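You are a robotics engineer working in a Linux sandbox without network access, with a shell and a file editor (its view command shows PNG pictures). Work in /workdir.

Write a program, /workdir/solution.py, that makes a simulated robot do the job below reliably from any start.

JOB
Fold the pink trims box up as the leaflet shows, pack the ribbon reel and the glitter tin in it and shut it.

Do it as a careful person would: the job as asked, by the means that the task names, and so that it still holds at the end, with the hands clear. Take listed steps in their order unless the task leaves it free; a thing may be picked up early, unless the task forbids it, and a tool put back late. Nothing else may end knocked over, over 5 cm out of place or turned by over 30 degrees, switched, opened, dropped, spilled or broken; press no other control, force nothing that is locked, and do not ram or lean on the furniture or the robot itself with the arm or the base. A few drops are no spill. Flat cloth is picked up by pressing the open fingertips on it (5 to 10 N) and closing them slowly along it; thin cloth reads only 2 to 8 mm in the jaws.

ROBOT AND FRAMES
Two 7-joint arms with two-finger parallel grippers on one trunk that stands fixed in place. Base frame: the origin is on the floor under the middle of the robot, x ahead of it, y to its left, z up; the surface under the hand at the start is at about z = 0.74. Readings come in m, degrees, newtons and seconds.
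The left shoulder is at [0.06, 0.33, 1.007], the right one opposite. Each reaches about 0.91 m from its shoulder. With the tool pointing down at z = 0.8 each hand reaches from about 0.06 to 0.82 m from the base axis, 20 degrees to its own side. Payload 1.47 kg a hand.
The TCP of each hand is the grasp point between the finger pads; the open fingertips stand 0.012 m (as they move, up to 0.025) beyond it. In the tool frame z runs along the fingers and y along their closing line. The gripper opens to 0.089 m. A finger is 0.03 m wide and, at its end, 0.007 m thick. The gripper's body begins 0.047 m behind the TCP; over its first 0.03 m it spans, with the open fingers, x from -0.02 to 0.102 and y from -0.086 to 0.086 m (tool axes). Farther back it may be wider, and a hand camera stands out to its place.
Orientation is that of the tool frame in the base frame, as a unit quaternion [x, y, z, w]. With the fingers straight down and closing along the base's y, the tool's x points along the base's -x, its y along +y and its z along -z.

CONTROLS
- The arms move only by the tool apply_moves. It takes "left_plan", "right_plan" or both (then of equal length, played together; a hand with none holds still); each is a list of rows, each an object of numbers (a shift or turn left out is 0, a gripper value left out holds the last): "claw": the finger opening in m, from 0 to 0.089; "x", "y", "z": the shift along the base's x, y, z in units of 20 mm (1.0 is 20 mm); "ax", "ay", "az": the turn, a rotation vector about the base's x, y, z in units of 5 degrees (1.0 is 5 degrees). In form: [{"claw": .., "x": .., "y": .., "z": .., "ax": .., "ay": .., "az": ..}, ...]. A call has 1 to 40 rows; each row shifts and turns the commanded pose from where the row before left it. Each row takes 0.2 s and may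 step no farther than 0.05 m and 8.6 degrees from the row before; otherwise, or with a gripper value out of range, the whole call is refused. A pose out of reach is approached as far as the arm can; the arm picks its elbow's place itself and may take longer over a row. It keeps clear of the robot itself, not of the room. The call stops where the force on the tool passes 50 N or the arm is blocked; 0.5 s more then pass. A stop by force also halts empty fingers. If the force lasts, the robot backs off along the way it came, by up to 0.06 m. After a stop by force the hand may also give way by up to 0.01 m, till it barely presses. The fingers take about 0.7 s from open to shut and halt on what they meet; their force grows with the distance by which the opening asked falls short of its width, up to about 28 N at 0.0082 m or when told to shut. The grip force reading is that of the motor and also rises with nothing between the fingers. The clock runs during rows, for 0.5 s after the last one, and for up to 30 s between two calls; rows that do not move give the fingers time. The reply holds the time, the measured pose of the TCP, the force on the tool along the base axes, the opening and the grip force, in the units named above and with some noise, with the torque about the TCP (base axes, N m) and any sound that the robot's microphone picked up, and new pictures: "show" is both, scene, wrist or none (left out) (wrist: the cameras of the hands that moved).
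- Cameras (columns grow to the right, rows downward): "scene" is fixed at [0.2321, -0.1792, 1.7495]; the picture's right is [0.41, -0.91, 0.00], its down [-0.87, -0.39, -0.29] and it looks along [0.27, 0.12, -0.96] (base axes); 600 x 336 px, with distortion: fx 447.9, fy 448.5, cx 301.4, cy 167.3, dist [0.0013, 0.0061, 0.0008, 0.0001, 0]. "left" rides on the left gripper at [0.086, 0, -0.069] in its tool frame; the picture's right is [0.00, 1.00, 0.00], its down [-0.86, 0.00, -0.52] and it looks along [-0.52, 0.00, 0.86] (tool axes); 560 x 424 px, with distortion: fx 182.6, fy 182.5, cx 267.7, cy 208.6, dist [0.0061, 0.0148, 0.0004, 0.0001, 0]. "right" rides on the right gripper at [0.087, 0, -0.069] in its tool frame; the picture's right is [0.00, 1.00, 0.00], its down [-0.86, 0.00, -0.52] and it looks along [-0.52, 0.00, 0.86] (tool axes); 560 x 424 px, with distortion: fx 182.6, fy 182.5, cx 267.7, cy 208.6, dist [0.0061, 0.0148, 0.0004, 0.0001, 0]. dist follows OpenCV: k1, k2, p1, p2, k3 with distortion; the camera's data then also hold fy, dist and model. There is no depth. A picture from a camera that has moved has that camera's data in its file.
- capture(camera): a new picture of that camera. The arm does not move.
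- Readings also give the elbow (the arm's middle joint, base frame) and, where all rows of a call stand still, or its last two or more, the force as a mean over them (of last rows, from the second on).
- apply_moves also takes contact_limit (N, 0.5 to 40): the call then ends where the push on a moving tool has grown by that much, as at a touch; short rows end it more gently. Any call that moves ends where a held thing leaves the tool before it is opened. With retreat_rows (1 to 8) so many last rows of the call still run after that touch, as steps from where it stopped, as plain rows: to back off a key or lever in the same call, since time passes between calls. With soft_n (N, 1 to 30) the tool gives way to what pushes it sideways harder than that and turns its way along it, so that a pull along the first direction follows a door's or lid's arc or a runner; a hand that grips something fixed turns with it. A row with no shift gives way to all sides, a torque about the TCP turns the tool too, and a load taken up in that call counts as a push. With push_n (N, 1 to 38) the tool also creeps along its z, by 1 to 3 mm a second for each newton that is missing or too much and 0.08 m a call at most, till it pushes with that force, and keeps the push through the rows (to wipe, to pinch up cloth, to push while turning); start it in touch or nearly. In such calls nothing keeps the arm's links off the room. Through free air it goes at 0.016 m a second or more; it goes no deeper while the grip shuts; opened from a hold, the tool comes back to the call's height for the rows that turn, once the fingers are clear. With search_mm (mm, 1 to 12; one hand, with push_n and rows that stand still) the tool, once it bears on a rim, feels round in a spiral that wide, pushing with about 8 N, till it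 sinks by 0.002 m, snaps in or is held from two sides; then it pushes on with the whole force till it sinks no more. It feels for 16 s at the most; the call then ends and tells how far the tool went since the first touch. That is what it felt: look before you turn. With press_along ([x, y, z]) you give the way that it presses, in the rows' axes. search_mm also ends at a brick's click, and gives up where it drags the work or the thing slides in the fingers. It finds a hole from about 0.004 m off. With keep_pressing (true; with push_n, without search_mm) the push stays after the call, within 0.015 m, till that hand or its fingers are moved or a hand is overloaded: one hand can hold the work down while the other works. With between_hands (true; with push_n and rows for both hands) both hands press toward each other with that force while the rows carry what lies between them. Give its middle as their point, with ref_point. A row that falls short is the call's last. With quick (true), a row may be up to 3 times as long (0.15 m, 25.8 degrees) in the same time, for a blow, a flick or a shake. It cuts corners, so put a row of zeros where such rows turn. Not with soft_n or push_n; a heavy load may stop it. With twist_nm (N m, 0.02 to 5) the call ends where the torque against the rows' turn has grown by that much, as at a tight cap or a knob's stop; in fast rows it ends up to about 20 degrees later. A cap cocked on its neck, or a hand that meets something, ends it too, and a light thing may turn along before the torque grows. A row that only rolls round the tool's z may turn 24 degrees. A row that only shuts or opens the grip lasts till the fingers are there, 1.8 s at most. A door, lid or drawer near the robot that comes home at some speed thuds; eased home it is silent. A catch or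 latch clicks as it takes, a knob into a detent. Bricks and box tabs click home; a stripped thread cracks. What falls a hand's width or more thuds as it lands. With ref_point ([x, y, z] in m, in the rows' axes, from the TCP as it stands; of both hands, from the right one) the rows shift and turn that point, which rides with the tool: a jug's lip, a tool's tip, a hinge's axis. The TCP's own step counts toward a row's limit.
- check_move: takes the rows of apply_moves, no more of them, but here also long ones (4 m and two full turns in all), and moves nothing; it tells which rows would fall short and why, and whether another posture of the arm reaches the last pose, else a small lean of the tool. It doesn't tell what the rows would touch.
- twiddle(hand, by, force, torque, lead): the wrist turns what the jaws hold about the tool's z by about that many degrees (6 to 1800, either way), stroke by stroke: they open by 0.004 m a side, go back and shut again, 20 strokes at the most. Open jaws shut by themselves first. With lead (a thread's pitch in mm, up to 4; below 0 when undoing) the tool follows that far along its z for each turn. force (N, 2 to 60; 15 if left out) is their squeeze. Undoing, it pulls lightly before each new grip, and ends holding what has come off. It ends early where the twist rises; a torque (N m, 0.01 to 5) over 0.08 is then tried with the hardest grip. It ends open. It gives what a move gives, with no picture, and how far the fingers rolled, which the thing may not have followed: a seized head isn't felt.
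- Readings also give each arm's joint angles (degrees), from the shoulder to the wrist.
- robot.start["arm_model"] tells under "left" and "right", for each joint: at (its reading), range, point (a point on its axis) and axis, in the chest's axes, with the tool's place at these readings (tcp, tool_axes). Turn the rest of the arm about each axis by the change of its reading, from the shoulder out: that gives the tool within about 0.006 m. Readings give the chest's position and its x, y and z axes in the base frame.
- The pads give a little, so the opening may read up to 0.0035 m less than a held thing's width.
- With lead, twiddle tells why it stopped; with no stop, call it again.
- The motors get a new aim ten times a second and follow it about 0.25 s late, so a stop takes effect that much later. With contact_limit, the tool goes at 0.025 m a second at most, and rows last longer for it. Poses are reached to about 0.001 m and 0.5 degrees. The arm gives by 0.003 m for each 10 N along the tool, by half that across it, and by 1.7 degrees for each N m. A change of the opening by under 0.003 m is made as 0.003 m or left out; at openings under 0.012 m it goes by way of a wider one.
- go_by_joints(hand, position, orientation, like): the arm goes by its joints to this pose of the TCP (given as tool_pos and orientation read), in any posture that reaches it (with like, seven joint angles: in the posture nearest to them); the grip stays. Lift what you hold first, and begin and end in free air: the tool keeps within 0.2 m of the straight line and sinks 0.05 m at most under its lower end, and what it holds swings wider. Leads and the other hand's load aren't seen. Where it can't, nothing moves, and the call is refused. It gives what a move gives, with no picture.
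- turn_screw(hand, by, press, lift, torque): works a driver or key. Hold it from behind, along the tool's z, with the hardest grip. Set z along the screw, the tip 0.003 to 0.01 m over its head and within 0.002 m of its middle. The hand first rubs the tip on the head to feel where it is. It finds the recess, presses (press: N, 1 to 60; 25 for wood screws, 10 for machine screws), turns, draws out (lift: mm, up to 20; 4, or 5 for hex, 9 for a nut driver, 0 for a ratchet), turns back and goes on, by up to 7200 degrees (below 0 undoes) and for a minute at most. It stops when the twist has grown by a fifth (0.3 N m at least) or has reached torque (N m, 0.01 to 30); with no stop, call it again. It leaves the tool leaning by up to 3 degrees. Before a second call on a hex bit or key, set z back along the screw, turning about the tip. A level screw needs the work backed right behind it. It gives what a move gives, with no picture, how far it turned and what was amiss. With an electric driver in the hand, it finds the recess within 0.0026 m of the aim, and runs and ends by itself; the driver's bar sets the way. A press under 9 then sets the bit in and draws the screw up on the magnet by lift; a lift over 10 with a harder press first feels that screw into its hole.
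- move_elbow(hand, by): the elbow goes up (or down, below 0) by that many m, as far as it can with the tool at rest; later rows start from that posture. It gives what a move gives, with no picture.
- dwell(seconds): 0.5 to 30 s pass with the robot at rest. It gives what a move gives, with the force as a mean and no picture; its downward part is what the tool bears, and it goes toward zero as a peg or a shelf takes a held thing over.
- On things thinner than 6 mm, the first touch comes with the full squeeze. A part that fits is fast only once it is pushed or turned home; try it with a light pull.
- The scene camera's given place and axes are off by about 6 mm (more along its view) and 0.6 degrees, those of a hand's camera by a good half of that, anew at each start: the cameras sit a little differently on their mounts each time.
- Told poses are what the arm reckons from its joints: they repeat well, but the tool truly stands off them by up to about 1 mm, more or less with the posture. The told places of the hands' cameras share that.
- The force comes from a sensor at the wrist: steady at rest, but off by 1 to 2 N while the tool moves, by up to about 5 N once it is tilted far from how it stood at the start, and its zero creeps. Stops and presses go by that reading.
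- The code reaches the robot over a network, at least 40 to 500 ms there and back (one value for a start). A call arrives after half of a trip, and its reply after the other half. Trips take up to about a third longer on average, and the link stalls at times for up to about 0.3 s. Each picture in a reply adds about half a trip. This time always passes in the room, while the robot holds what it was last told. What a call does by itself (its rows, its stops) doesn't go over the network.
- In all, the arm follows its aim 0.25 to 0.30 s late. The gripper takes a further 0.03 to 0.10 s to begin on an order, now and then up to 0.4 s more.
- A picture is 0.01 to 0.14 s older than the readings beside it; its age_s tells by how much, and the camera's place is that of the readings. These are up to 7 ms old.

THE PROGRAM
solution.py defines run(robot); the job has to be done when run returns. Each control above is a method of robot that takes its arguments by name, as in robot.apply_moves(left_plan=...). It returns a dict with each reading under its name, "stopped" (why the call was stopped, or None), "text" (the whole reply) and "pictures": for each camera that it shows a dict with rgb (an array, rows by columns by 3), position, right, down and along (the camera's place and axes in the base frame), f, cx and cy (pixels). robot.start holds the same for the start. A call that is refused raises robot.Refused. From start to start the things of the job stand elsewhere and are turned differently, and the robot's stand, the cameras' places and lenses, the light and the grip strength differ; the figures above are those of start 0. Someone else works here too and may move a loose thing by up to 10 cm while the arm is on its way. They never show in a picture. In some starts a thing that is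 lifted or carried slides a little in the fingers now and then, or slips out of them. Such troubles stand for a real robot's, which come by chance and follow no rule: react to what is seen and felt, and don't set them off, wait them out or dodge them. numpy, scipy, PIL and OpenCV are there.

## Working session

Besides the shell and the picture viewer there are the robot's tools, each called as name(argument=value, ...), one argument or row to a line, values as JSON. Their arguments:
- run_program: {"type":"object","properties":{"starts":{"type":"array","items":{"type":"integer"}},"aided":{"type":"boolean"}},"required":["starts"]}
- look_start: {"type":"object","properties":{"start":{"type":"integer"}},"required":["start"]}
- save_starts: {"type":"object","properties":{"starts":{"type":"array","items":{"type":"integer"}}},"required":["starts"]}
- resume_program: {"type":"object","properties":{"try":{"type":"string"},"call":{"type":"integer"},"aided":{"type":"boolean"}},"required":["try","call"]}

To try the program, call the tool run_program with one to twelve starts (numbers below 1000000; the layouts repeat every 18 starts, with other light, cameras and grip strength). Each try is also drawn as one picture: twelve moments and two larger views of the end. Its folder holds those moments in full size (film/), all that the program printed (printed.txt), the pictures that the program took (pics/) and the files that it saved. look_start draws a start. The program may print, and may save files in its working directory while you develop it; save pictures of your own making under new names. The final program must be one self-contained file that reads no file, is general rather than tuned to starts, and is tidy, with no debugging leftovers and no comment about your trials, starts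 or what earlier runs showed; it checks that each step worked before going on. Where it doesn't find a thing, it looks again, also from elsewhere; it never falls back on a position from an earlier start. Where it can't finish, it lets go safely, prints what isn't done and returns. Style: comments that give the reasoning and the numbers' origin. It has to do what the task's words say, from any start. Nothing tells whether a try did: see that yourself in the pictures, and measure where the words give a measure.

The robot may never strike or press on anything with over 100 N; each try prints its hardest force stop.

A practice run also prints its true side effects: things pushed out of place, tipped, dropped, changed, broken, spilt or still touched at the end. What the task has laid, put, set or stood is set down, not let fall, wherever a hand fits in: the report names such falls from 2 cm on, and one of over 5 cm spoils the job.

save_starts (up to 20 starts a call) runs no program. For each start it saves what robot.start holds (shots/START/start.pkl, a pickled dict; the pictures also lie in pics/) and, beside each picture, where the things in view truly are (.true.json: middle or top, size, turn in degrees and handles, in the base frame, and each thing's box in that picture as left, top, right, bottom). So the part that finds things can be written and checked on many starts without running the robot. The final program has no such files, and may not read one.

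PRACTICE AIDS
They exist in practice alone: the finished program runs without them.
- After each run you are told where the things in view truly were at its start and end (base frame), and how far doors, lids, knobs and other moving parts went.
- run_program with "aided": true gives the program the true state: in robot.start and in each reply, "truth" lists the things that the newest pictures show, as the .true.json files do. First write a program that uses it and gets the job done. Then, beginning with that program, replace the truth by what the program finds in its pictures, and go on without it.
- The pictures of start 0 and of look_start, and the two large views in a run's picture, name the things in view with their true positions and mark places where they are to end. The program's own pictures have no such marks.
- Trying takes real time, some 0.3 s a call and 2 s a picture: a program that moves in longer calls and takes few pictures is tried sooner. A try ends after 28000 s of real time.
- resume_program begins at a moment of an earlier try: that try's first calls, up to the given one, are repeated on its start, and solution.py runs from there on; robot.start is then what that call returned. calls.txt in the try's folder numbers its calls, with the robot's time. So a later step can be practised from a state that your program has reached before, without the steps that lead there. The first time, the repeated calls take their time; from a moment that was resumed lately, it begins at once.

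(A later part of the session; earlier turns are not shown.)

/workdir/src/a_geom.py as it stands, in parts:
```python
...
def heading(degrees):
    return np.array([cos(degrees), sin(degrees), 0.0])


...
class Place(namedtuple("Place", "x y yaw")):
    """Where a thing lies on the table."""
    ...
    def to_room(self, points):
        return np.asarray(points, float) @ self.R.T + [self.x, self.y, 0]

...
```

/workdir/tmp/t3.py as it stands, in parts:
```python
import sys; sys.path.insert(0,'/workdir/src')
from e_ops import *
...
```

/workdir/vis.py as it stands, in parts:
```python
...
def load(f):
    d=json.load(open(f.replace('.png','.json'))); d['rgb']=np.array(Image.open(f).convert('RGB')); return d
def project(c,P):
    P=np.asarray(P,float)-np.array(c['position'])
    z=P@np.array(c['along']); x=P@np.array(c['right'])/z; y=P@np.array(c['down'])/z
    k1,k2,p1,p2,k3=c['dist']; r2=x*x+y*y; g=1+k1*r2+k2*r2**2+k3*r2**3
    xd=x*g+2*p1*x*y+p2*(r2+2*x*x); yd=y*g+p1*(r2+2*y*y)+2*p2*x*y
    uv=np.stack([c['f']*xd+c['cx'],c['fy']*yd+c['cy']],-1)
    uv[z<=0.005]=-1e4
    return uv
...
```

run_program(
  starts=[0,7,8,9,12,14],
  aided=true,
)

```text
start 0: the program ran to its end; ended at 45 s after 18 calls; force stops 0; side effects: none; picture: runs/054_start0/film.png
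truly, at the start (base frame, m): pink trims box middle [0.537, -0.191, 0.741], turned 168.0 degrees; ribbon reel middle [0.443, 0.145, 0.755], turned -130.0 degrees; pink trims box inside top [0.536, -0.193, 0.743], turned 168.0 degrees; glitter tin middle [0.512, 0.087, 0.754], turned -130.0 degrees; pink trims box left lid wing middle [0.6, -0.404, 0.741], turned to 0.0 degrees (shut 90.0, open 0.0); pink trims box lid middle [0.496, -0.378, 0.741], turned to 0.0 degrees (shut 90.0, open 0.0); pink trims box back wall middle [0.516, -0.287, 0.741], turned to -0.0 degrees (shut 90.0, open 0.0); pink trims box left back ear middle [0.631, -0.312, 0.741], turned to 0.0 degrees (shut 90.0, open 0.0); pink trims box lid flap middle [0.477, -0.465, 0.741], turned to 0.0 degrees (shut 90.0, open 0.0); pink trims box right lid wing middle [0.391, -0.359, 0.741], turned to 0.0 degrees (shut 90.0, open 0.0); pink trims box left side middle [0.652, -0.217, 0.741], turned to -0.0 degrees (shut 90.0, open 0.0); ribbon board middle [0.477, 0.116, 0.743], turned -130.0 degrees; pink trims box right back ear middle [0.4, -0.262, 0.741], turned to 0.0 degrees (shut 90.0, open 0.0); pink trims box right side middle [0.421, -0.166, 0.741], turned to -0.0 degrees (shut 90.0, open 0.0); trims box leaflet middle [0.807, -0.179, 0.873], turned -92.0 degrees; pink trims box right front ear middle [0.442, -0.071, 0.741], turned to -0.0 degrees (shut 90.0, open 0.0)
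truly, at the end (base frame, m): pink trims box middle [0.537, -0.191, 0.741], turned 168.0 degrees; ribbon reel middle [0.443, 0.145, 0.755], turned -130.0 degrees; pink trims box inside top [0.536, -0.193, 0.743], turned 168.0 degrees; glitter tin middle [0.512, 0.087, 0.754], turned -130.0 degrees; pink trims box right lid wing middle [0.391, -0.359, 0.741], turned to 0.0 degrees (shut 90.0, open 0.0); pink trims box lid flap middle [0.477, -0.465, 0.741], turned to 0.0 degrees (shut 90.0, open 0.0); ribbon board middle [0.477, 0.116, 0.743], turned -130.0 degrees; pink trims box lid middle [0.496, -0.378, 0.741], turned to 0.0 degrees (shut 90.0, open 0.0); pink trims box right back ear middle [0.4, -0.262, 0.741], turned to 0.0 degrees (shut 90.0, open 0.0)
truly, parts that move: pink trims box left lid wing turns from 90 (shut) to 0 (open) degrees: 0 at the start, 0 to 0 on the way, 0 at the end; pink trims box lid turns from 90 (shut) to 0 (open) degrees: 0 at the start, 0 to 0 on the way, 0 at the end; pink trims box back wall turns from 90 (shut) to 0 (open) degrees: -0 at the start, -0 to -0 on the way, -0 at the end; pink trims box left back ear turns from 90 (shut) to 0 (open) degrees: 0 at the start, 0 to 0 on the way, 0 at the end; pink trims box lid flap turns from 90 (shut) to 0 (open) degrees: 0 at the start, 0 to 0 on the way, 0 at the end; pink trims box right lid wing turns from 90 (shut) to 0 (open) degrees: 0 at the start, 0 to 0 on the way, 0 at the end; pink trims box left side turns from 90 (shut) to 0 (open) degrees: -0 at the start, -0 to -0 on the way, -0 at the end; pink trims box right back ear turns from 90 (shut) to 0 (open) degrees: 0 at the start, 0 to 0 on the way, 0 at the end
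left 90 15 20
left 180 15 20
left 300 0 -100
right 0 0 25
right 120 0 25
right 240 0 25
real 74.55825114250183 /workdir/runs/054_start0

start 7: the program ran to its end; ended at 40 s after 18 calls; force stops 0; side effects: none; picture: runs/054_start7/film.png
truly, at the start (base frame, m): pink trims box middle [0.526, -0.184, 0.741], turned -178.0 degrees; ribbon reel middle [0.478, 0.13, 0.755], turned 138.0 degrees; pink trims box inside top [0.526, -0.186, 0.743], turned -178.0 degrees; glitter tin middle [0.418, 0.063, 0.754], turned 138.0 degrees; ribbon board middle [0.448, 0.096, 0.743], turned 138.0 degrees; pink trims box right side middle [0.408, -0.188, 0.741], turned to -0.0 degrees (shut 90.0, open 0.0); pink trims box right back ear middle [0.412, -0.286, 0.741], turned to 0.0 degrees (shut 90.0, open 0.0); pink trims box right front ear middle [0.405, -0.091, 0.741], turned to -0.0 degrees (shut 90.0, open 0.0); pink trims box inner wall middle [0.521, -0.027, 0.741], turned to -0.0 degrees (shut 90.0, open 0.0); pink trims box back wall middle [0.53, -0.282, 0.741], turned to -0.0 degrees (shut 90.0, open 0.0); pink trims box front wall middle [0.523, -0.086, 0.741], turned to -0.0 degrees (shut 90.0, open 0.0); pink trims box wall top middle [0.522, -0.056, 0.741], turned to -0.0 degrees (shut 90.0, open 0.0); pink trims box right lid wing middle [0.426, -0.382, 0.741], turned to 0.0 degrees (shut 90.0, open 0.0); pink trims box lid middle [0.533, -0.375, 0.741], turned to 0.0 degrees (shut 90.0, open 0.0); pink trims box left side middle [0.644, -0.18, 0.741], turned to -0.0 degrees (shut 90.0, open 0.0); pink trims box left back ear middle [0.648, -0.277, 0.741], turned to 0.0 degrees (shut 90.0, open 0.0)
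truly, at the end (base frame, m): pink trims box middle [0.526, -0.184, 0.741], turned -178.0 degrees; ribbon reel middle [0.478, 0.13, 0.755], turned 138.0 degrees; pink trims box inside top [0.526, -0.186, 0.743], turned -178.0 degrees; glitter tin middle [0.418, 0.063, 0.754], turned 138.0 degrees; pink trims box right lid wing middle [0.426, -0.382, 0.741], turned to 0.0 degrees (shut 90.0, open 0.0); ribbon board middle [0.448, 0.096, 0.743], turned 138.0 degrees; pink trims box lid flap middle [0.536, -0.463, 0.741], turned to 0.0 degrees (shut 90.0, open 0.0); pink trims box right back ear middle [0.412, -0.286, 0.741], turned to 0.0 degrees (shut 90.0, open 0.0); pink trims box lid middle [0.533, -0.375, 0.741], turned to 0.0 degrees (shut 90.0, open 0.0)
truly, parts that move: pink trims box right side turns from 90 (shut) to 0 (open) degrees: -0 at the start, -0 to -0 on the way, -0 at the end; pink trims box right back ear turns from 90 (shut) to 0 (open) degrees: 0 at the start, 0 to 0 on the way, 0 at the end; pink trims box right front ear turns from 90 (shut) to 0 (open) degrees: -0 at the start, -0 to -0 on the way, -0 at the end; pink trims box inner wall turns from 90 (shut) to 0 (open) degrees: -0 at the start, -0 to -0 on the way, -0 at the end; pink trims box back wall turns from 90 (shut) to 0 (open) degrees: -0 at the start, -0 to -0 on the way, -0 at the end; pink trims box front wall turns from 90 (shut) to 0 (open) degrees: -0 at the start, -0 to -0 on the way, -0 at the end; pink trims box wall top turns from 90 (shut) to 0 (open) degrees: -0 at the start, -0 to -0 on the way, -0 at the end; pink trims box right lid wing turns from 90 (shut) to 0 (open) degrees: 0 at the start, 0 to 0 on the way, 0 at the end
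left 90 15 20
left 180 15 20
left 300 0 -100
right 0 0 25
right 120 0 25
right 240 0 25
real 66.6882050037384 /workdir/runs/054_start7

start 8: the program ran to its end; ended at 49 s after 21 calls; force stops 0; side effects: none; picture: runs/054_start8/film.png
truly, at the start (base frame, m): pink trims box middle [0.345, -0.152, 0.741], turned 174.0 degrees; ribbon reel middle [0.325, 0.138, 0.755], turned 4.0 degrees; pink trims box inside top [0.345, -0.153, 0.743], turned 174.0 degrees; glitter tin middle [0.319, 0.228, 0.754], turned 4.0 degrees; ribbon board middle [0.322, 0.183, 0.743], turned 4.0 degrees; pink trims box front wall middle [0.356, -0.054, 0.741], turned to -0.0 degrees (shut 90.0, open 0.0); pink trims box wall top middle [0.359, -0.024, 0.741], turned to -0.0 degrees (shut 90.0, open 0.0); pink trims box left front ear middle [0.473, -0.068, 0.741], turned to -0.0 degrees (shut 90.0, open 0.0); pink trims box left side middle [0.463, -0.165, 0.741], turned to -0.0 degrees (shut 90.0, open 0.0); pink trims box inner wall middle [0.362, 0.005, 0.741], turned to -0.0 degrees (shut 90.0, open 0.0); pink trims box back wall middle [0.334, -0.249, 0.741], turned to -0.0 degrees (shut 90.0, open 0.0); pink trims box right front ear middle [0.238, -0.042, 0.741], turned to -0.0 degrees (shut 90.0, open 0.0); pink trims box right side middle [0.228, -0.139, 0.741], turned to -0.0 degrees (shut 90.0, open 0.0); pink trims box left back ear middle [0.452, -0.261, 0.741], turned to 0.0 degrees (shut 90.0, open 0.0); pink trims box right back ear middle [0.217, -0.236, 0.741], turned to 0.0 degrees (shut 90.0, open 0.0); pink trims box lid middle [0.324, -0.342, 0.741], turned to 0.0 degrees (shut 90.0, open 0.0)
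truly, at the end (base frame, m): pink trims box middle [0.345, -0.152, 0.741], turned 174.0 degrees; ribbon reel middle [0.325, 0.138, 0.755], turned 4.0 degrees; pink trims box inside top [0.345, -0.153, 0.743], turned 174.0 degrees; glitter tin middle [0.319, 0.228, 0.754], turned 4.0 degrees; pink trims box lid flap middle [0.315, -0.43, 0.741], turned to 0.0 degrees (shut 90.0, open 0.0); ribbon board middle [0.322, 0.183, 0.743], turned 4.0 degrees; pink trims box right lid wing middle [0.218, -0.333, 0.741], turned to 0.0 degrees (shut 90.0, open 0.0); pink trims box lid middle [0.324, -0.342, 0.741], turned to 0.0 degrees (shut 90.0, open 0.0); pink trims box left lid wing middle [0.43, -0.357, 0.741], turned to 0.0 degrees (shut 90.0, open 0.0); pink trims box back wall middle [0.334, -0.249, 0.741], turned to -0.0 degrees (shut 90.0, open 0.0); pink trims box right back ear middle [0.217, -0.236, 0.741], turned to 0.0 degrees (shut 90.0, open 0.0); pink trims box inner wall middle [0.362, 0.005, 0.741], turned to -0.0 degrees (shut 90.0, open 0.0); pink trims box left back ear middle [0.452, -0.261, 0.741], turned to 0.0 degrees (shut 90.0, open 0.0); pink trims box wall top middle [0.359, -0.024, 0.741], turned to -0.0 degrees (shut 90.0, open 0.0)
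truly, parts that move: pink trims box front wall turns from 90 (shut) to 0 (open) degrees: -0 at the start, -0 to -0 on the way, -0 at the end; pink trims box wall top turns from 90 (shut) to 0 (open) degrees: -0 at the start, -0 to -0 on the way, -0 at the end; pink trims box left front ear turns from 90 (shut) to 0 (open) degrees: -0 at the start, -0 to -0 on the way, -0 at the end; pink trims box left side turns from 90 (shut) to 0 (open) degrees: -0 at the start, -0 to -0 on the way, -0 at the end; pink trims box inner wall turns from 90 (shut) to 0 (open) degrees: -0 at the start, -0 to -0 on the way, -0 at the end; pink trims box back wall turns from 90 (shut) to 0 (open) degrees: -0 at the start, -0 to -0 on the way, -0 at the end; pink trims box right front ear turns from 90 (shut) to 0 (open) degrees: -0 at the start, -0 to -0 on the way, -0 at the end; pink trims box right side turns from 90 (shut) to 0 (open) degrees: -0 at the start, -0 to -0 on the way, -0 at the end
left 0 0 25
left 150 0 25
left 240 0 25
right 0 0 25
right 120 0 25
right 240 0 25
real 84.92455387115479 /workdir/runs/054_start8

start 9: the program ran to its end; ended at 39 s after 18 calls; force stops 0; side effects: none; picture: runs/054_start9/film.png
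truly, at the start (base frame, m): pink trims box middle [0.664, -0.196, 0.741], turned 168.0 degrees; ribbon reel middle [0.541, 0.086, 0.755], turned 130.0 degrees; pink trims box inside top [0.663, -0.198, 0.743], turned 168.0 degrees; glitter tin middle [0.472, 0.028, 0.754], turned 130.0 degrees; pink trims box right back ear middle [0.528, -0.267, 0.741], turned to 0.0 degrees (shut 90.0, open 0.0); pink trims box right lid wing middle [0.518, -0.364, 0.741], turned to 0.0 degrees (shut 90.0, open 0.0); pink trims box right side middle [0.548, -0.171, 0.741], turned to -0.0 degrees (shut 90.0, open 0.0); pink trims box back wall middle [0.643, -0.292, 0.741], turned to -0.0 degrees (shut 90.0, open 0.0); pink trims box lid middle [0.624, -0.383, 0.741], turned to 0.0 degrees (shut 90.0, open 0.0); ribbon board middle [0.507, 0.057, 0.743], turned 130.0 degrees; pink trims box lid flap middle [0.605, -0.47, 0.741], turned to 0.0 degrees (shut 90.0, open 0.0); pink trims box right front ear middle [0.569, -0.076, 0.741], turned to -0.0 degrees (shut 90.0, open 0.0); pink trims box left lid wing middle [0.727, -0.409, 0.741], turned to 0.0 degrees (shut 90.0, open 0.0); pink trims box left back ear middle [0.759, -0.316, 0.741], turned to 0.0 degrees (shut 90.0, open 0.0); pink trims box front wall middle [0.685, -0.1, 0.741], turned to -0.0 degrees (shut 90.0, open 0.0); pink trims box left side middle [0.779, -0.221, 0.741], turned to -0.0 degrees (shut 90.0, open 0.0)
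truly, at the end (base frame, m): pink trims box middle [0.664, -0.196, 0.741], turned 168.0 degrees; ribbon reel middle [0.541, 0.086, 0.755], turned 130.0 degrees; pink trims box inside top [0.663, -0.198, 0.743], turned 168.0 degrees; glitter tin middle [0.472, 0.028, 0.754], turned 130.0 degrees; pink trims box right lid wing middle [0.518, -0.364, 0.741], turned to 0.0 degrees (shut 90.0, open 0.0); ribbon board middle [0.507, 0.057, 0.743], turned 130.0 degrees; pink trims box lid flap middle [0.605, -0.47, 0.741], turned to 0.0 degrees (shut 90.0, open 0.0)
truly, parts that move: pink trims box right back ear turns from 90 (shut) to 0 (open) degrees: 0 at the start, 0 to 0 on the way, 0 at the end; pink trims box right lid wing turns from 90 (shut) to 0 (open) degrees: 0 at the start, 0 to 0 on the way, 0 at the end; pink trims box right side turns from 90 (shut) to 0 (open) degrees: -0 at the start, -0 to -0 on the way, -0 at the end; pink trims box back wall turns from 90 (shut) to 0 (open) degrees: -0 at the start, -0 to -0 on the way, -0 at the end; pink trims box lid turns from 90 (shut) to 0 (open) degrees: 0 at the start, 0 to 0 on the way, 0 at the end; pink trims box lid flap turns from 90 (shut) to 0 (open) degrees: 0 at the start, 0 to 0 on the way, 0 at the end; pink trims box right front ear turns from 90 (shut) to 0 (open) degrees: -0 at the start, -0 to -0 on the way, -0 at the end; pink trims box left lid wing turns from 90 (shut) to 0 (open) degrees: 0 at the start, 0 to 0 on the way, 0 at the end
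left 90 30 16
left 180 30 16
left 300 0 -100
right 0 0 25
right 120 0 25
right 240 0 25
real 53.04052019119263 /workdir/runs/054_start9

start 12: the program ran to its end; ended at 52 s after 21 calls; force stops 0; side effects: none; picture: runs/054_start12/film.png
truly, at the start (base frame, m): pink trims box middle [0.426, -0.142, 0.741], turned 175.0 degrees; ribbon reel middle [0.437, 0.113, 0.755], turned -11.0 degrees; pink trims box inside top [0.426, -0.144, 0.743], turned 175.0 degrees; glitter tin middle [0.454, 0.202, 0.754], turned -11.0 degrees; pink trims box back wall middle [0.418, -0.24, 0.741], turned to -0.0 degrees (shut 90.0, open 0.0); pink trims box left side middle [0.544, -0.152, 0.741], turned to -0.0 degrees (shut 90.0, open 0.0); pink trims box front wall middle [0.434, -0.044, 0.741], turned to -0.0 degrees (shut 90.0, open 0.0); pink trims box right side middle [0.308, -0.133, 0.741], turned to -0.0 degrees (shut 90.0, open 0.0); pink trims box wall top middle [0.437, -0.015, 0.741], turned to -0.0 degrees (shut 90.0, open 0.0); pink trims box left back ear middle [0.536, -0.249, 0.741], turned to 0.0 degrees (shut 90.0, open 0.0); pink trims box left front ear middle [0.552, -0.055, 0.741], turned to -0.0 degrees (shut 90.0, open 0.0); pink trims box right back ear middle [0.3, -0.23, 0.741], turned to 0.0 degrees (shut 90.0, open 0.0); pink trims box inner wall middle [0.439, 0.015, 0.741], turned to 0.0 degrees (shut 90.0, open 0.0); pink trims box right front ear middle [0.317, -0.035, 0.741], turned to -0.0 degrees (shut 90.0, open 0.0); ribbon board middle [0.445, 0.158, 0.743], turned -11.0 degrees; trims box leaflet middle [0.712, -0.208, 0.873], turned -104.0 degrees
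truly, at the end (base frame, m): pink trims box middle [0.426, -0.142, 0.741], turned 175.0 degrees; ribbon reel middle [0.437, 0.113, 0.755], turned -11.0 degrees; pink trims box inside top [0.426, -0.144, 0.743], turned 175.0 degrees; glitter tin middle [0.454, 0.202, 0.754], turned -11.0 degrees; pink trims box lid flap middle [0.403, -0.421, 0.741], turned to 0.0 degrees (shut 90.0, open 0.0); ribbon board middle [0.445, 0.158, 0.743], turned -11.0 degrees; pink trims box right lid wing middle [0.303, -0.327, 0.741], turned to 0.0 degrees (shut 90.0, open 0.0); pink trims box lid middle [0.41, -0.333, 0.741], turned to 0.0 degrees (shut 90.0, open 0.0); pink trims box right back ear middle [0.3, -0.23, 0.741], turned to 0.0 degrees (shut 90.0, open 0.0); pink trims box left lid wing middle [0.516, -0.345, 0.741], turned to 0.0 degrees (shut 90.0, open 0.0); pink trims box inner wall middle [0.439, 0.015, 0.741], turned to 0.0 degrees (shut 90.0, open 0.0); pink trims box back wall middle [0.418, -0.24, 0.741], turned to -0.0 degrees (shut 90.0, open 0.0)
truly, parts that move: pink trims box back wall turns from 90 (shut) to 0 (open) degrees: -0 at the start, -0 to -0 on the way, -0 at the end; pink trims box left side turns from 90 (shut) to 0 (open) degrees: -0 at the start, -0 to -0 on the way, -0 at the end; pink trims box front wall turns from 90 (shut) to 0 (open) degrees: -0 at the start, -0 to -0 on the way, -0 at the end; pink trims box right side turns from 90 (shut) to 0 (open) degrees: -0 at the start, -0 to -0 on the way, -0 at the end; pink trims box wall top turns from 90 (shut) to 0 (open) degrees: -0 at the start, -0 to -0 on the way, -0 at the end; pink trims box left back ear turns from 90 (shut) to 0 (open) degrees: 0 at the start, 0 to 0 on the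 way, 0 at the end; pink trims box left front ear turns from 90 (shut) to 0 (open) degrees: -0 at the start, -0 to -0 on the way, -0 at the end; pink trims box right back ear turns from 90 (shut) to 0 (open) degrees: 0 at the start, 0 to 0 on the way, 0 at the end
left 0 0 25
left 150 0 25
left 240 0 25
right 0 0 25
right 120 0 25
right 240 0 25
real 69.82302904129028 /workdir/runs/054_start12

start 14: the program ran to its end; ended at 42 s after 18 calls; force stops 0; side effects: none; picture: runs/054_start14/film.png
truly, at the start (base frame, m): pink trims box middle [0.48, -0.197, 0.741], turned -141.0 degrees; ribbon reel middle [0.492, 0.206, 0.755], turned -147.0 degrees; pink trims box inside top [0.481, -0.199, 0.743], turned -141.0 degrees; glitter tin middle [0.541, 0.131, 0.754], turned -147.0 degrees; pink trims box back wall middle [0.542, -0.273, 0.741], turned to -0.0 degrees (shut 90.0, open 0.0); pink trims box lid middle [0.601, -0.345, 0.741], turned to 0.0 degrees (shut 90.0, open 0.0); pink trims box right back ear middle [0.451, -0.347, 0.741], turned to 0.0 degrees (shut 90.0, open 0.0); pink trims box right lid wing middle [0.52, -0.416, 0.741], turned to 0.0 degrees (shut 90.0, open 0.0); pink trims box left back ear middle [0.633, -0.198, 0.741], turned to 0.0 degrees (shut 90.0, open 0.0); pink trims box right side middle [0.389, -0.272, 0.741], turned to 0.0 degrees (shut 90.0, open 0.0); pink trims box left lid wing middle [0.686, -0.28, 0.741], turned to 0.0 degrees (shut 90.0, open 0.0); pink trims box left side middle [0.572, -0.123, 0.741], turned to -0.0 degrees (shut 90.0, open 0.0); pink trims box lid flap middle [0.657, -0.414, 0.741], turned to 0.0 degrees (shut 90.0, open 0.0); ribbon board middle [0.517, 0.168, 0.743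], turned -147.0 degrees; pink trims box front wall middle [0.418, -0.121, 0.741], turned to -0.0 degrees (shut 90.0, open 0.0); pink trims box right front ear middle [0.327, -0.196, 0.741], turned to -0.0 degrees (shut 90.0, open 0.0)
truly, at the end (base frame, m): pink trims box middle [0.48, -0.197, 0.741], turned -141.0 degrees; ribbon reel middle [0.492, 0.206, 0.755], turned -147.0 degrees; pink trims box inside top [0.481, -0.199, 0.743], turned -141.0 degrees; glitter tin middle [0.541, 0.131, 0.754], turned -147.0 degrees; ribbon board middle [0.517, 0.168, 0.743], turned -147.0 degrees; pink trims box right back ear middle [0.451, -0.347, 0.741], turned to 0.0 degrees (shut 90.0, open 0.0); pink trims box right lid wing middle [0.52, -0.416, 0.741], turned to 0.0 degrees (shut 90.0, open 0.0); pink trims box right side middle [0.389, -0.272, 0.741], turned to 0.0 degrees (shut 90.0, open 0.0); pink trims box right front ear middle [0.327, -0.196, 0.741], turned to -0.0 degrees (shut 90.0, open 0.0)
truly, parts that move: pink trims box back wall turns from 90 (shut) to 0 (open) degrees: -0 at the start, -0 to -0 on the way, -0 at the end; pink trims box lid turns from 90 (shut) to 0 (open) degrees: 0 at the start, 0 to 0 on the way, 0 at the end; pink trims box right back ear turns from 90 (shut) to 0 (open) degrees: 0 at the start, 0 to 0 on the way, 0 at the end; pink trims box right lid wing turns from 90 (shut) to 0 (open) degrees: 0 at the start, 0 to 0 on the way, 0 at the end; pink trims box left back ear turns from 90 (shut) to 0 (open) degrees: 0 at the start, 0 to 0 on the way, 0 at the end; pink trims box right side turns from 90 (shut) to 0 (open) degrees: 0 at the start, 0 to 0 on the way, 0 at the end; pink trims box left lid wing turns from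 90 (shut) to 0 (open) degrees: 0 at the start, 0 to 0 on the way, 0 at the end; pink trims box left side turns from 90 (shut) to 0 (open) degrees: -0 at the start, -0 to -0 on the way, -0 at the end
left 90 15 20
left 180 15 20
left 300 0 -100
right 0 0 25
right 120 0 25
right 240 0 25
real 67.84422445297241 /workdir/runs/054_start14
```

```bash
cd /workdir && cat > tmp/dat.py <<'E'
import pickle,cv2,numpy as np,glob
def views(n):
    f=glob.glob('/workdir/runs/05[34]_start%d/data.pkl'%n)[0]
    d=pickle.load(open(f,'rb'))
    for v in d['views']:
        v['pic']['rgb']=cv2.imdecode(v['pic']['png'],1)
    return d
def mont(ims,cols,name,scale=1):
    h=max(i.shape[0] for i in ims); w=max(i.shape[1] for i in ims)
    rows=-(-len(ims)//cols); M=np.zeros((rows*h,cols*w,3),np.uint8)
    for k,i in enumerate(ims):
        if i.ndim==2: i=np.dstack([i]*3)
        M[k//cols*h:k//cols*h+i.shape[0],k%cols*w:k%cols*w+i.shape[1]]=i
    if scale!=1: M=cv2.resize(M,None,fx=scale,fy=scale,interpolation=cv2.INTER_AREA if scale<1 else cv2.INTER_CUBIC)
    cv2.imwrite(name,M[...,::-1])
E
cd tmp && python -c "
from dat import *
ims=[]
for n in (1,9):
    d=views(n); ims+=[v['pic']['rgb'] for v in d['views']]
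mont(ims,3,'m.png')
"
```

```text
(no output)
```

View /workdir/tmp/m.png

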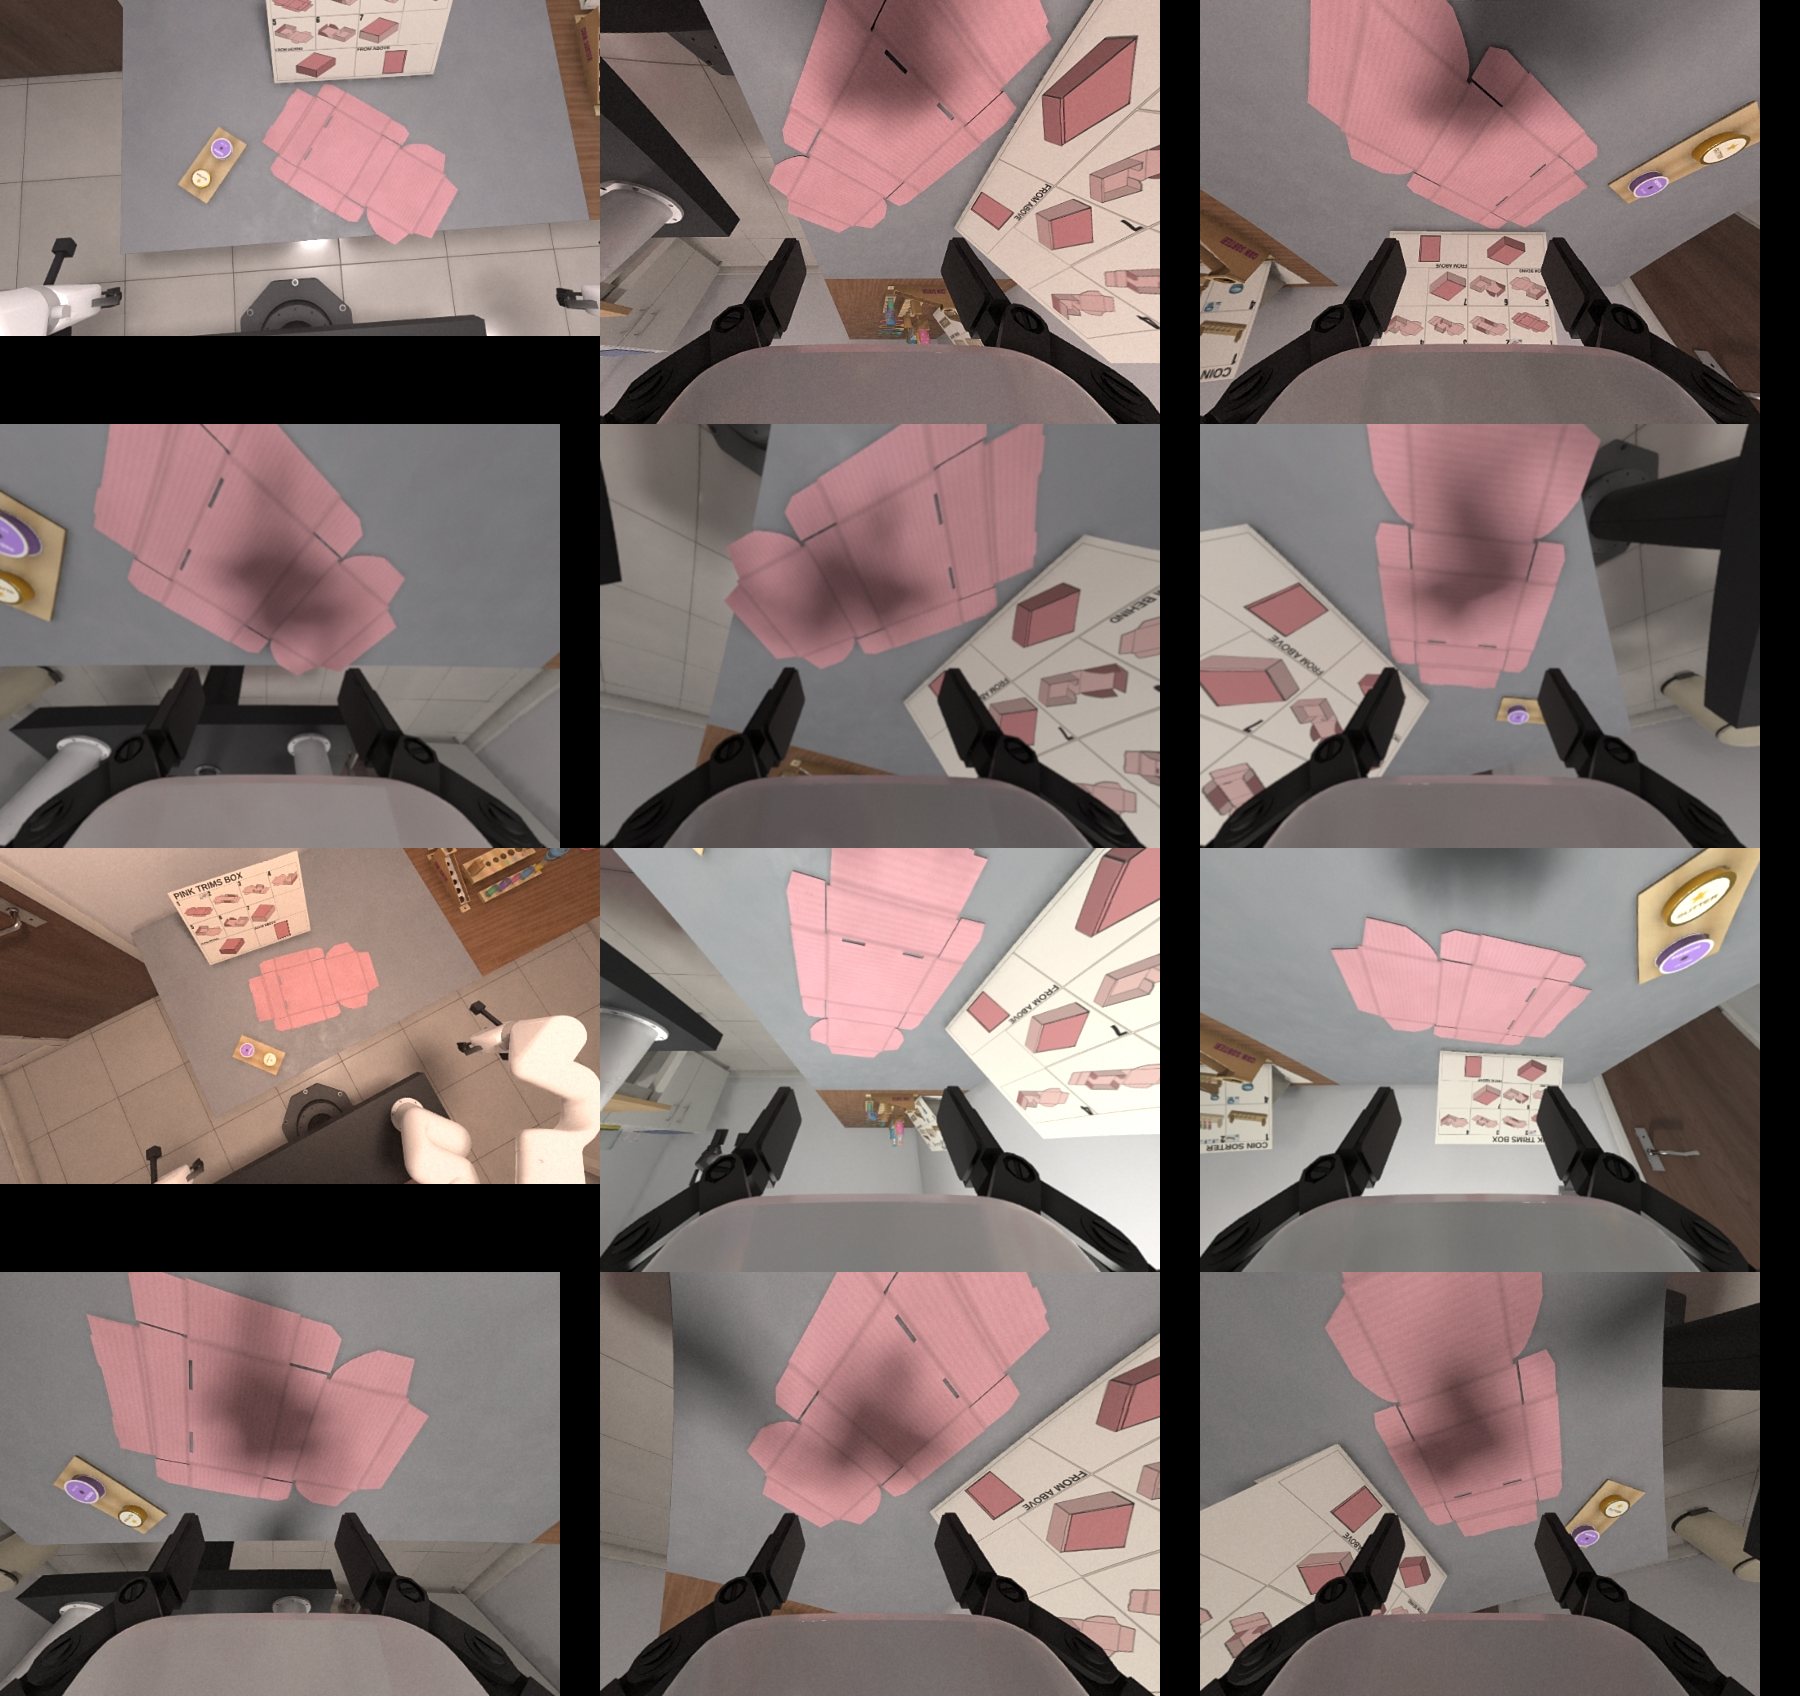

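```bash
cd /workdir/tmp && cat >> dat.py <<'E'
import sys; sys.path.insert(0,'/workdir/src'); sys.path.insert(0,'/workdir')
from a_geom import *
LAY=[0,1,2,3,4,5,6,7,8,9,12,14]
PIV={'':(0,0),'left side':(-91.5,0),'right side':(91.5,0),'back wall':(0,71.5),'front wall':(0,-71.5),'inside':(0,2),'lid':(0,124.8),'lid flap':(0,257.8),'wall top':(0,-124.3),'inner wall':(0,-131.5)}
def tdict(*ts):
    return {q['name'].replace('pink trims box','').strip():q for t in ts for q in (t or [])}
def tplace(T):
    A=[];B=[]
    for n,p in PIV.items():
        if n in T:
            q=T[n]; c=q.get('pivot') or q.get('centre') or q.get('top')
            if abs(p[1])>100 and c[2]>0.743: continue
            A.append(p); B.append(np.array(c[:2])*1000)
    if len(A)<3:
        q=T.get(''); return q and Place(q['centre'][0]*1000,q['centre'][1]*1000,q['yaw'])
    A=np.array(A)@[1,1j]; B=np.array(B)@[1,1j]
    th=np.angle(((B-B.mean())*(A-A.mean()).conj()).sum()); o=B.mean()-np.exp(1j*th)*A.mean()
    return Place(o.real,o.imag,np.degrees(th))
def qplace(q): return Place(q['centre'][0]*1000,q['centre'][1]*1000,q['yaw'])
E
cat > col.py <<'E'
from dat import *
from vis import project
np.set_printoptions(precision=2,suppress=True,linewidth=200)
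def samp(p,P):
    uv=project(p,(np.array(P)+[0,0,740])/1000); h,w=p['rgb'].shape[:2]
    ok=(uv[:,0]>0)&(uv[:,0]<w-1)&(uv[:,1]>0)&(uv[:,1]<(h-1 if h<400 else 235))
    uv=uv[ok].round().astype(int); return p['rgb'][uv[:,1],uv[:,0]].astype(float)
for n in LAY:
    d=views(n); T=tdict(*[v['truth'] for v in d['views']]); B=tplace(T)
    seen=set()
    for v in d['views']:
        if v['cam'] in seen: continue
        seen.add(v['cam']); p=v['pic']
        pk=np.median(samp(p,B.to_room([(u,w,3) for u in range(-80,81,10) for w in range(-170,290,10)])),0)
        tb=np.median(samp(p,B.to_room([(u,w,0) for u in (-160,-155,155,160) for w in range(-170,290,10)])),0)
        o='%d %s tb%s '%(n,v['cam'][0],tb.astype(int))
        def rel(c): l=np.log((c+4)/(tb+4)); return '(%.2f %.2f|%.2f)'%(l[0]-l[1],l[2]-l[1],l[1])
        o+='pink'+rel(pk)
        if v['cam']=='scene':
            bd=samp(p,qplace(T['ribbon board']).to_room([(u,w,6) for u in (-36,36) for w in range(-80,81,10)])); o+=' board'+rel(np.median(bd,0))
            for nm,r in (('ribbon reel',18),('glitter tin',22),('glitter tin',12)):
                s=samp(p,qplace(T[nm]).to_room([r*heading(a)+23*Z for a in range(0,360,15)])); o+=' '+nm[-3:]+rel(np.median(s,0))
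        print(o)
E
python col.py
```

```text
0 s tb[154 147 149] pink(0.30 0.02|0.07) board(0.13 -0.23|0.12) eel(0.15 0.32|0.04) tin(0.15 -0.32|0.06) tin(0.04 -0.17|0.41)
0 l tb[165 151 151] pink(0.28 0.02|0.07)
0 r tb[161 153 153] pink(0.30 0.01|-0.04)
1 s tb[157 149 151] pink(0.29 0.02|0.06) board(0.12 -0.26|0.12) eel(0.18 0.33|0.04) tin(0.14 -0.29|0.01) tin(0.01 -0.14|0.46)
1 l tb[146 136 136] pink(0.30 0.02|0.07)
1 r tb[125 124 126] pink(0.32 0.03|-0.11)
2 s tb[157 155 154] pink(0.29 0.02|0.06) board(0.13 -0.26|0.14) eel(0.19 0.35|-0.02) tin(0.14 -0.37|0.12) tin(0.01 -0.11|0.43)
2 l tb[171 164 161] pink(0.30 0.02|-0.09)
2 r tb[164 154 149] pink(0.29 0.02|-0.02)
3 s tb[150 150 160] pink(0.26 0.02|0.04) board(0.03 -0.05|-0.16) eel(0.15 -0.04|-0.08) tin(0.10 -0.29|0.03) tin(0.08 -0.36|0.06)
3 l tb[141 148 159] pink(0.31 0.02|0.08)
3 r tb[133 137 146] pink(0.31 0.02|0.01)
4 s tb[169 164 169] pink(0.29 0.02|0.07) board(0.09 -0.17|-0.07) eel(0.15 0.28|0.02) tin(0.13 -0.25|0.11) tin(-0.01 -0.19|0.42)
4 l tb[152 147 149] pink(0.29 0.02|0.07)
4 r tb[168 165 170] pink(0.30 0.02|0.00)
5 s tb[149 141 148] pink(0.27 0.02|0.09) board(0.11 -0.07|-0.05) eel(0.14 0.23|0.01) tin(0.11 -0.33|0.08) tin(0.02 -0.22|0.47)
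5 l tb[147 146 150] pink(0.32 0.03|-0.02)
5 r tb[148 145 148] pink(0.32 0.03|-0.14)
6 s tb[149 146 157] pink(0.30 0.03|0.05) board(0.00 0.00|-0.07) eel(0.13 -0.18|0.06) tin(0.14 -0.29|0.03) tin(0.13 -0.27|0.02)
6 l tb[131 135 149] pink(0.31 0.02|0.07)
6 r tb[125 124 136] pink(0.30 0.01|0.05)
7 s tb[160 158 162] pink(0.29 0.02|0.09) board(0.02 -0.09|-0.04) eel(0.12 0.24|0.10) tin(0.12 -0.25|0.19) tin(0.03 -0.20|0.43)
7 l tb[127 126 130] pink(0.29 0.02|0.09)
7 r tb[162 153 153] pink(0.29 0.01|0.02)
8 s tb[115 114 124] pink(0.31 0.02|0.07) board(0.12 -0.21|0.16) eel(0.12 0.18|0.28) tin(0.13 -0.28|0.18) tin(0.06 -0.16|0.53)
8 l tb[127 126 137] pink(0.32 0.02|-0.11)
8 r tb[154 155 170] pink(0.32 0.02|-0.04)
9 s tb[173 145 133] pink(0.28 0.02|0.07) board(0.04 -0.12|-0.02) eel(0.12 0.12|0.14) tin(0.11 -0.24|0.18) tin(-0.07 -0.20|0.46)
9 l tb[174 176 176] pink(0.29 0.02|0.07)
9 r tb[138 134 134] pink(0.31 0.02|-0.05)
12 s tb[134 131 140] pink(0.29 0.02|0.10) board(0.14 -0.26|0.17) eel(0.21 0.24|0.01) tin(0.17 -0.30|0.12) tin(0.09 -0.23|0.36)
12 l tb[144 146 160] pink(0.31 0.03|-0.08)
12 r tb[131 130 140] pink(0.31 0.02|-0.05)
14 s tb[157 149 156] pink(0.28 0.02|0.06) board(0.14 -0.09|-0.11) eel(0.15 -0.01|-0.04) tin(0.13 -0.27|0.03) tin(0.12 -0.40|0.10)
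14 l tb[158 162 172] pink(0.30 0.02|0.08)
14 r tb[150 153 160] pink(0.30 0.02|0.03)
```

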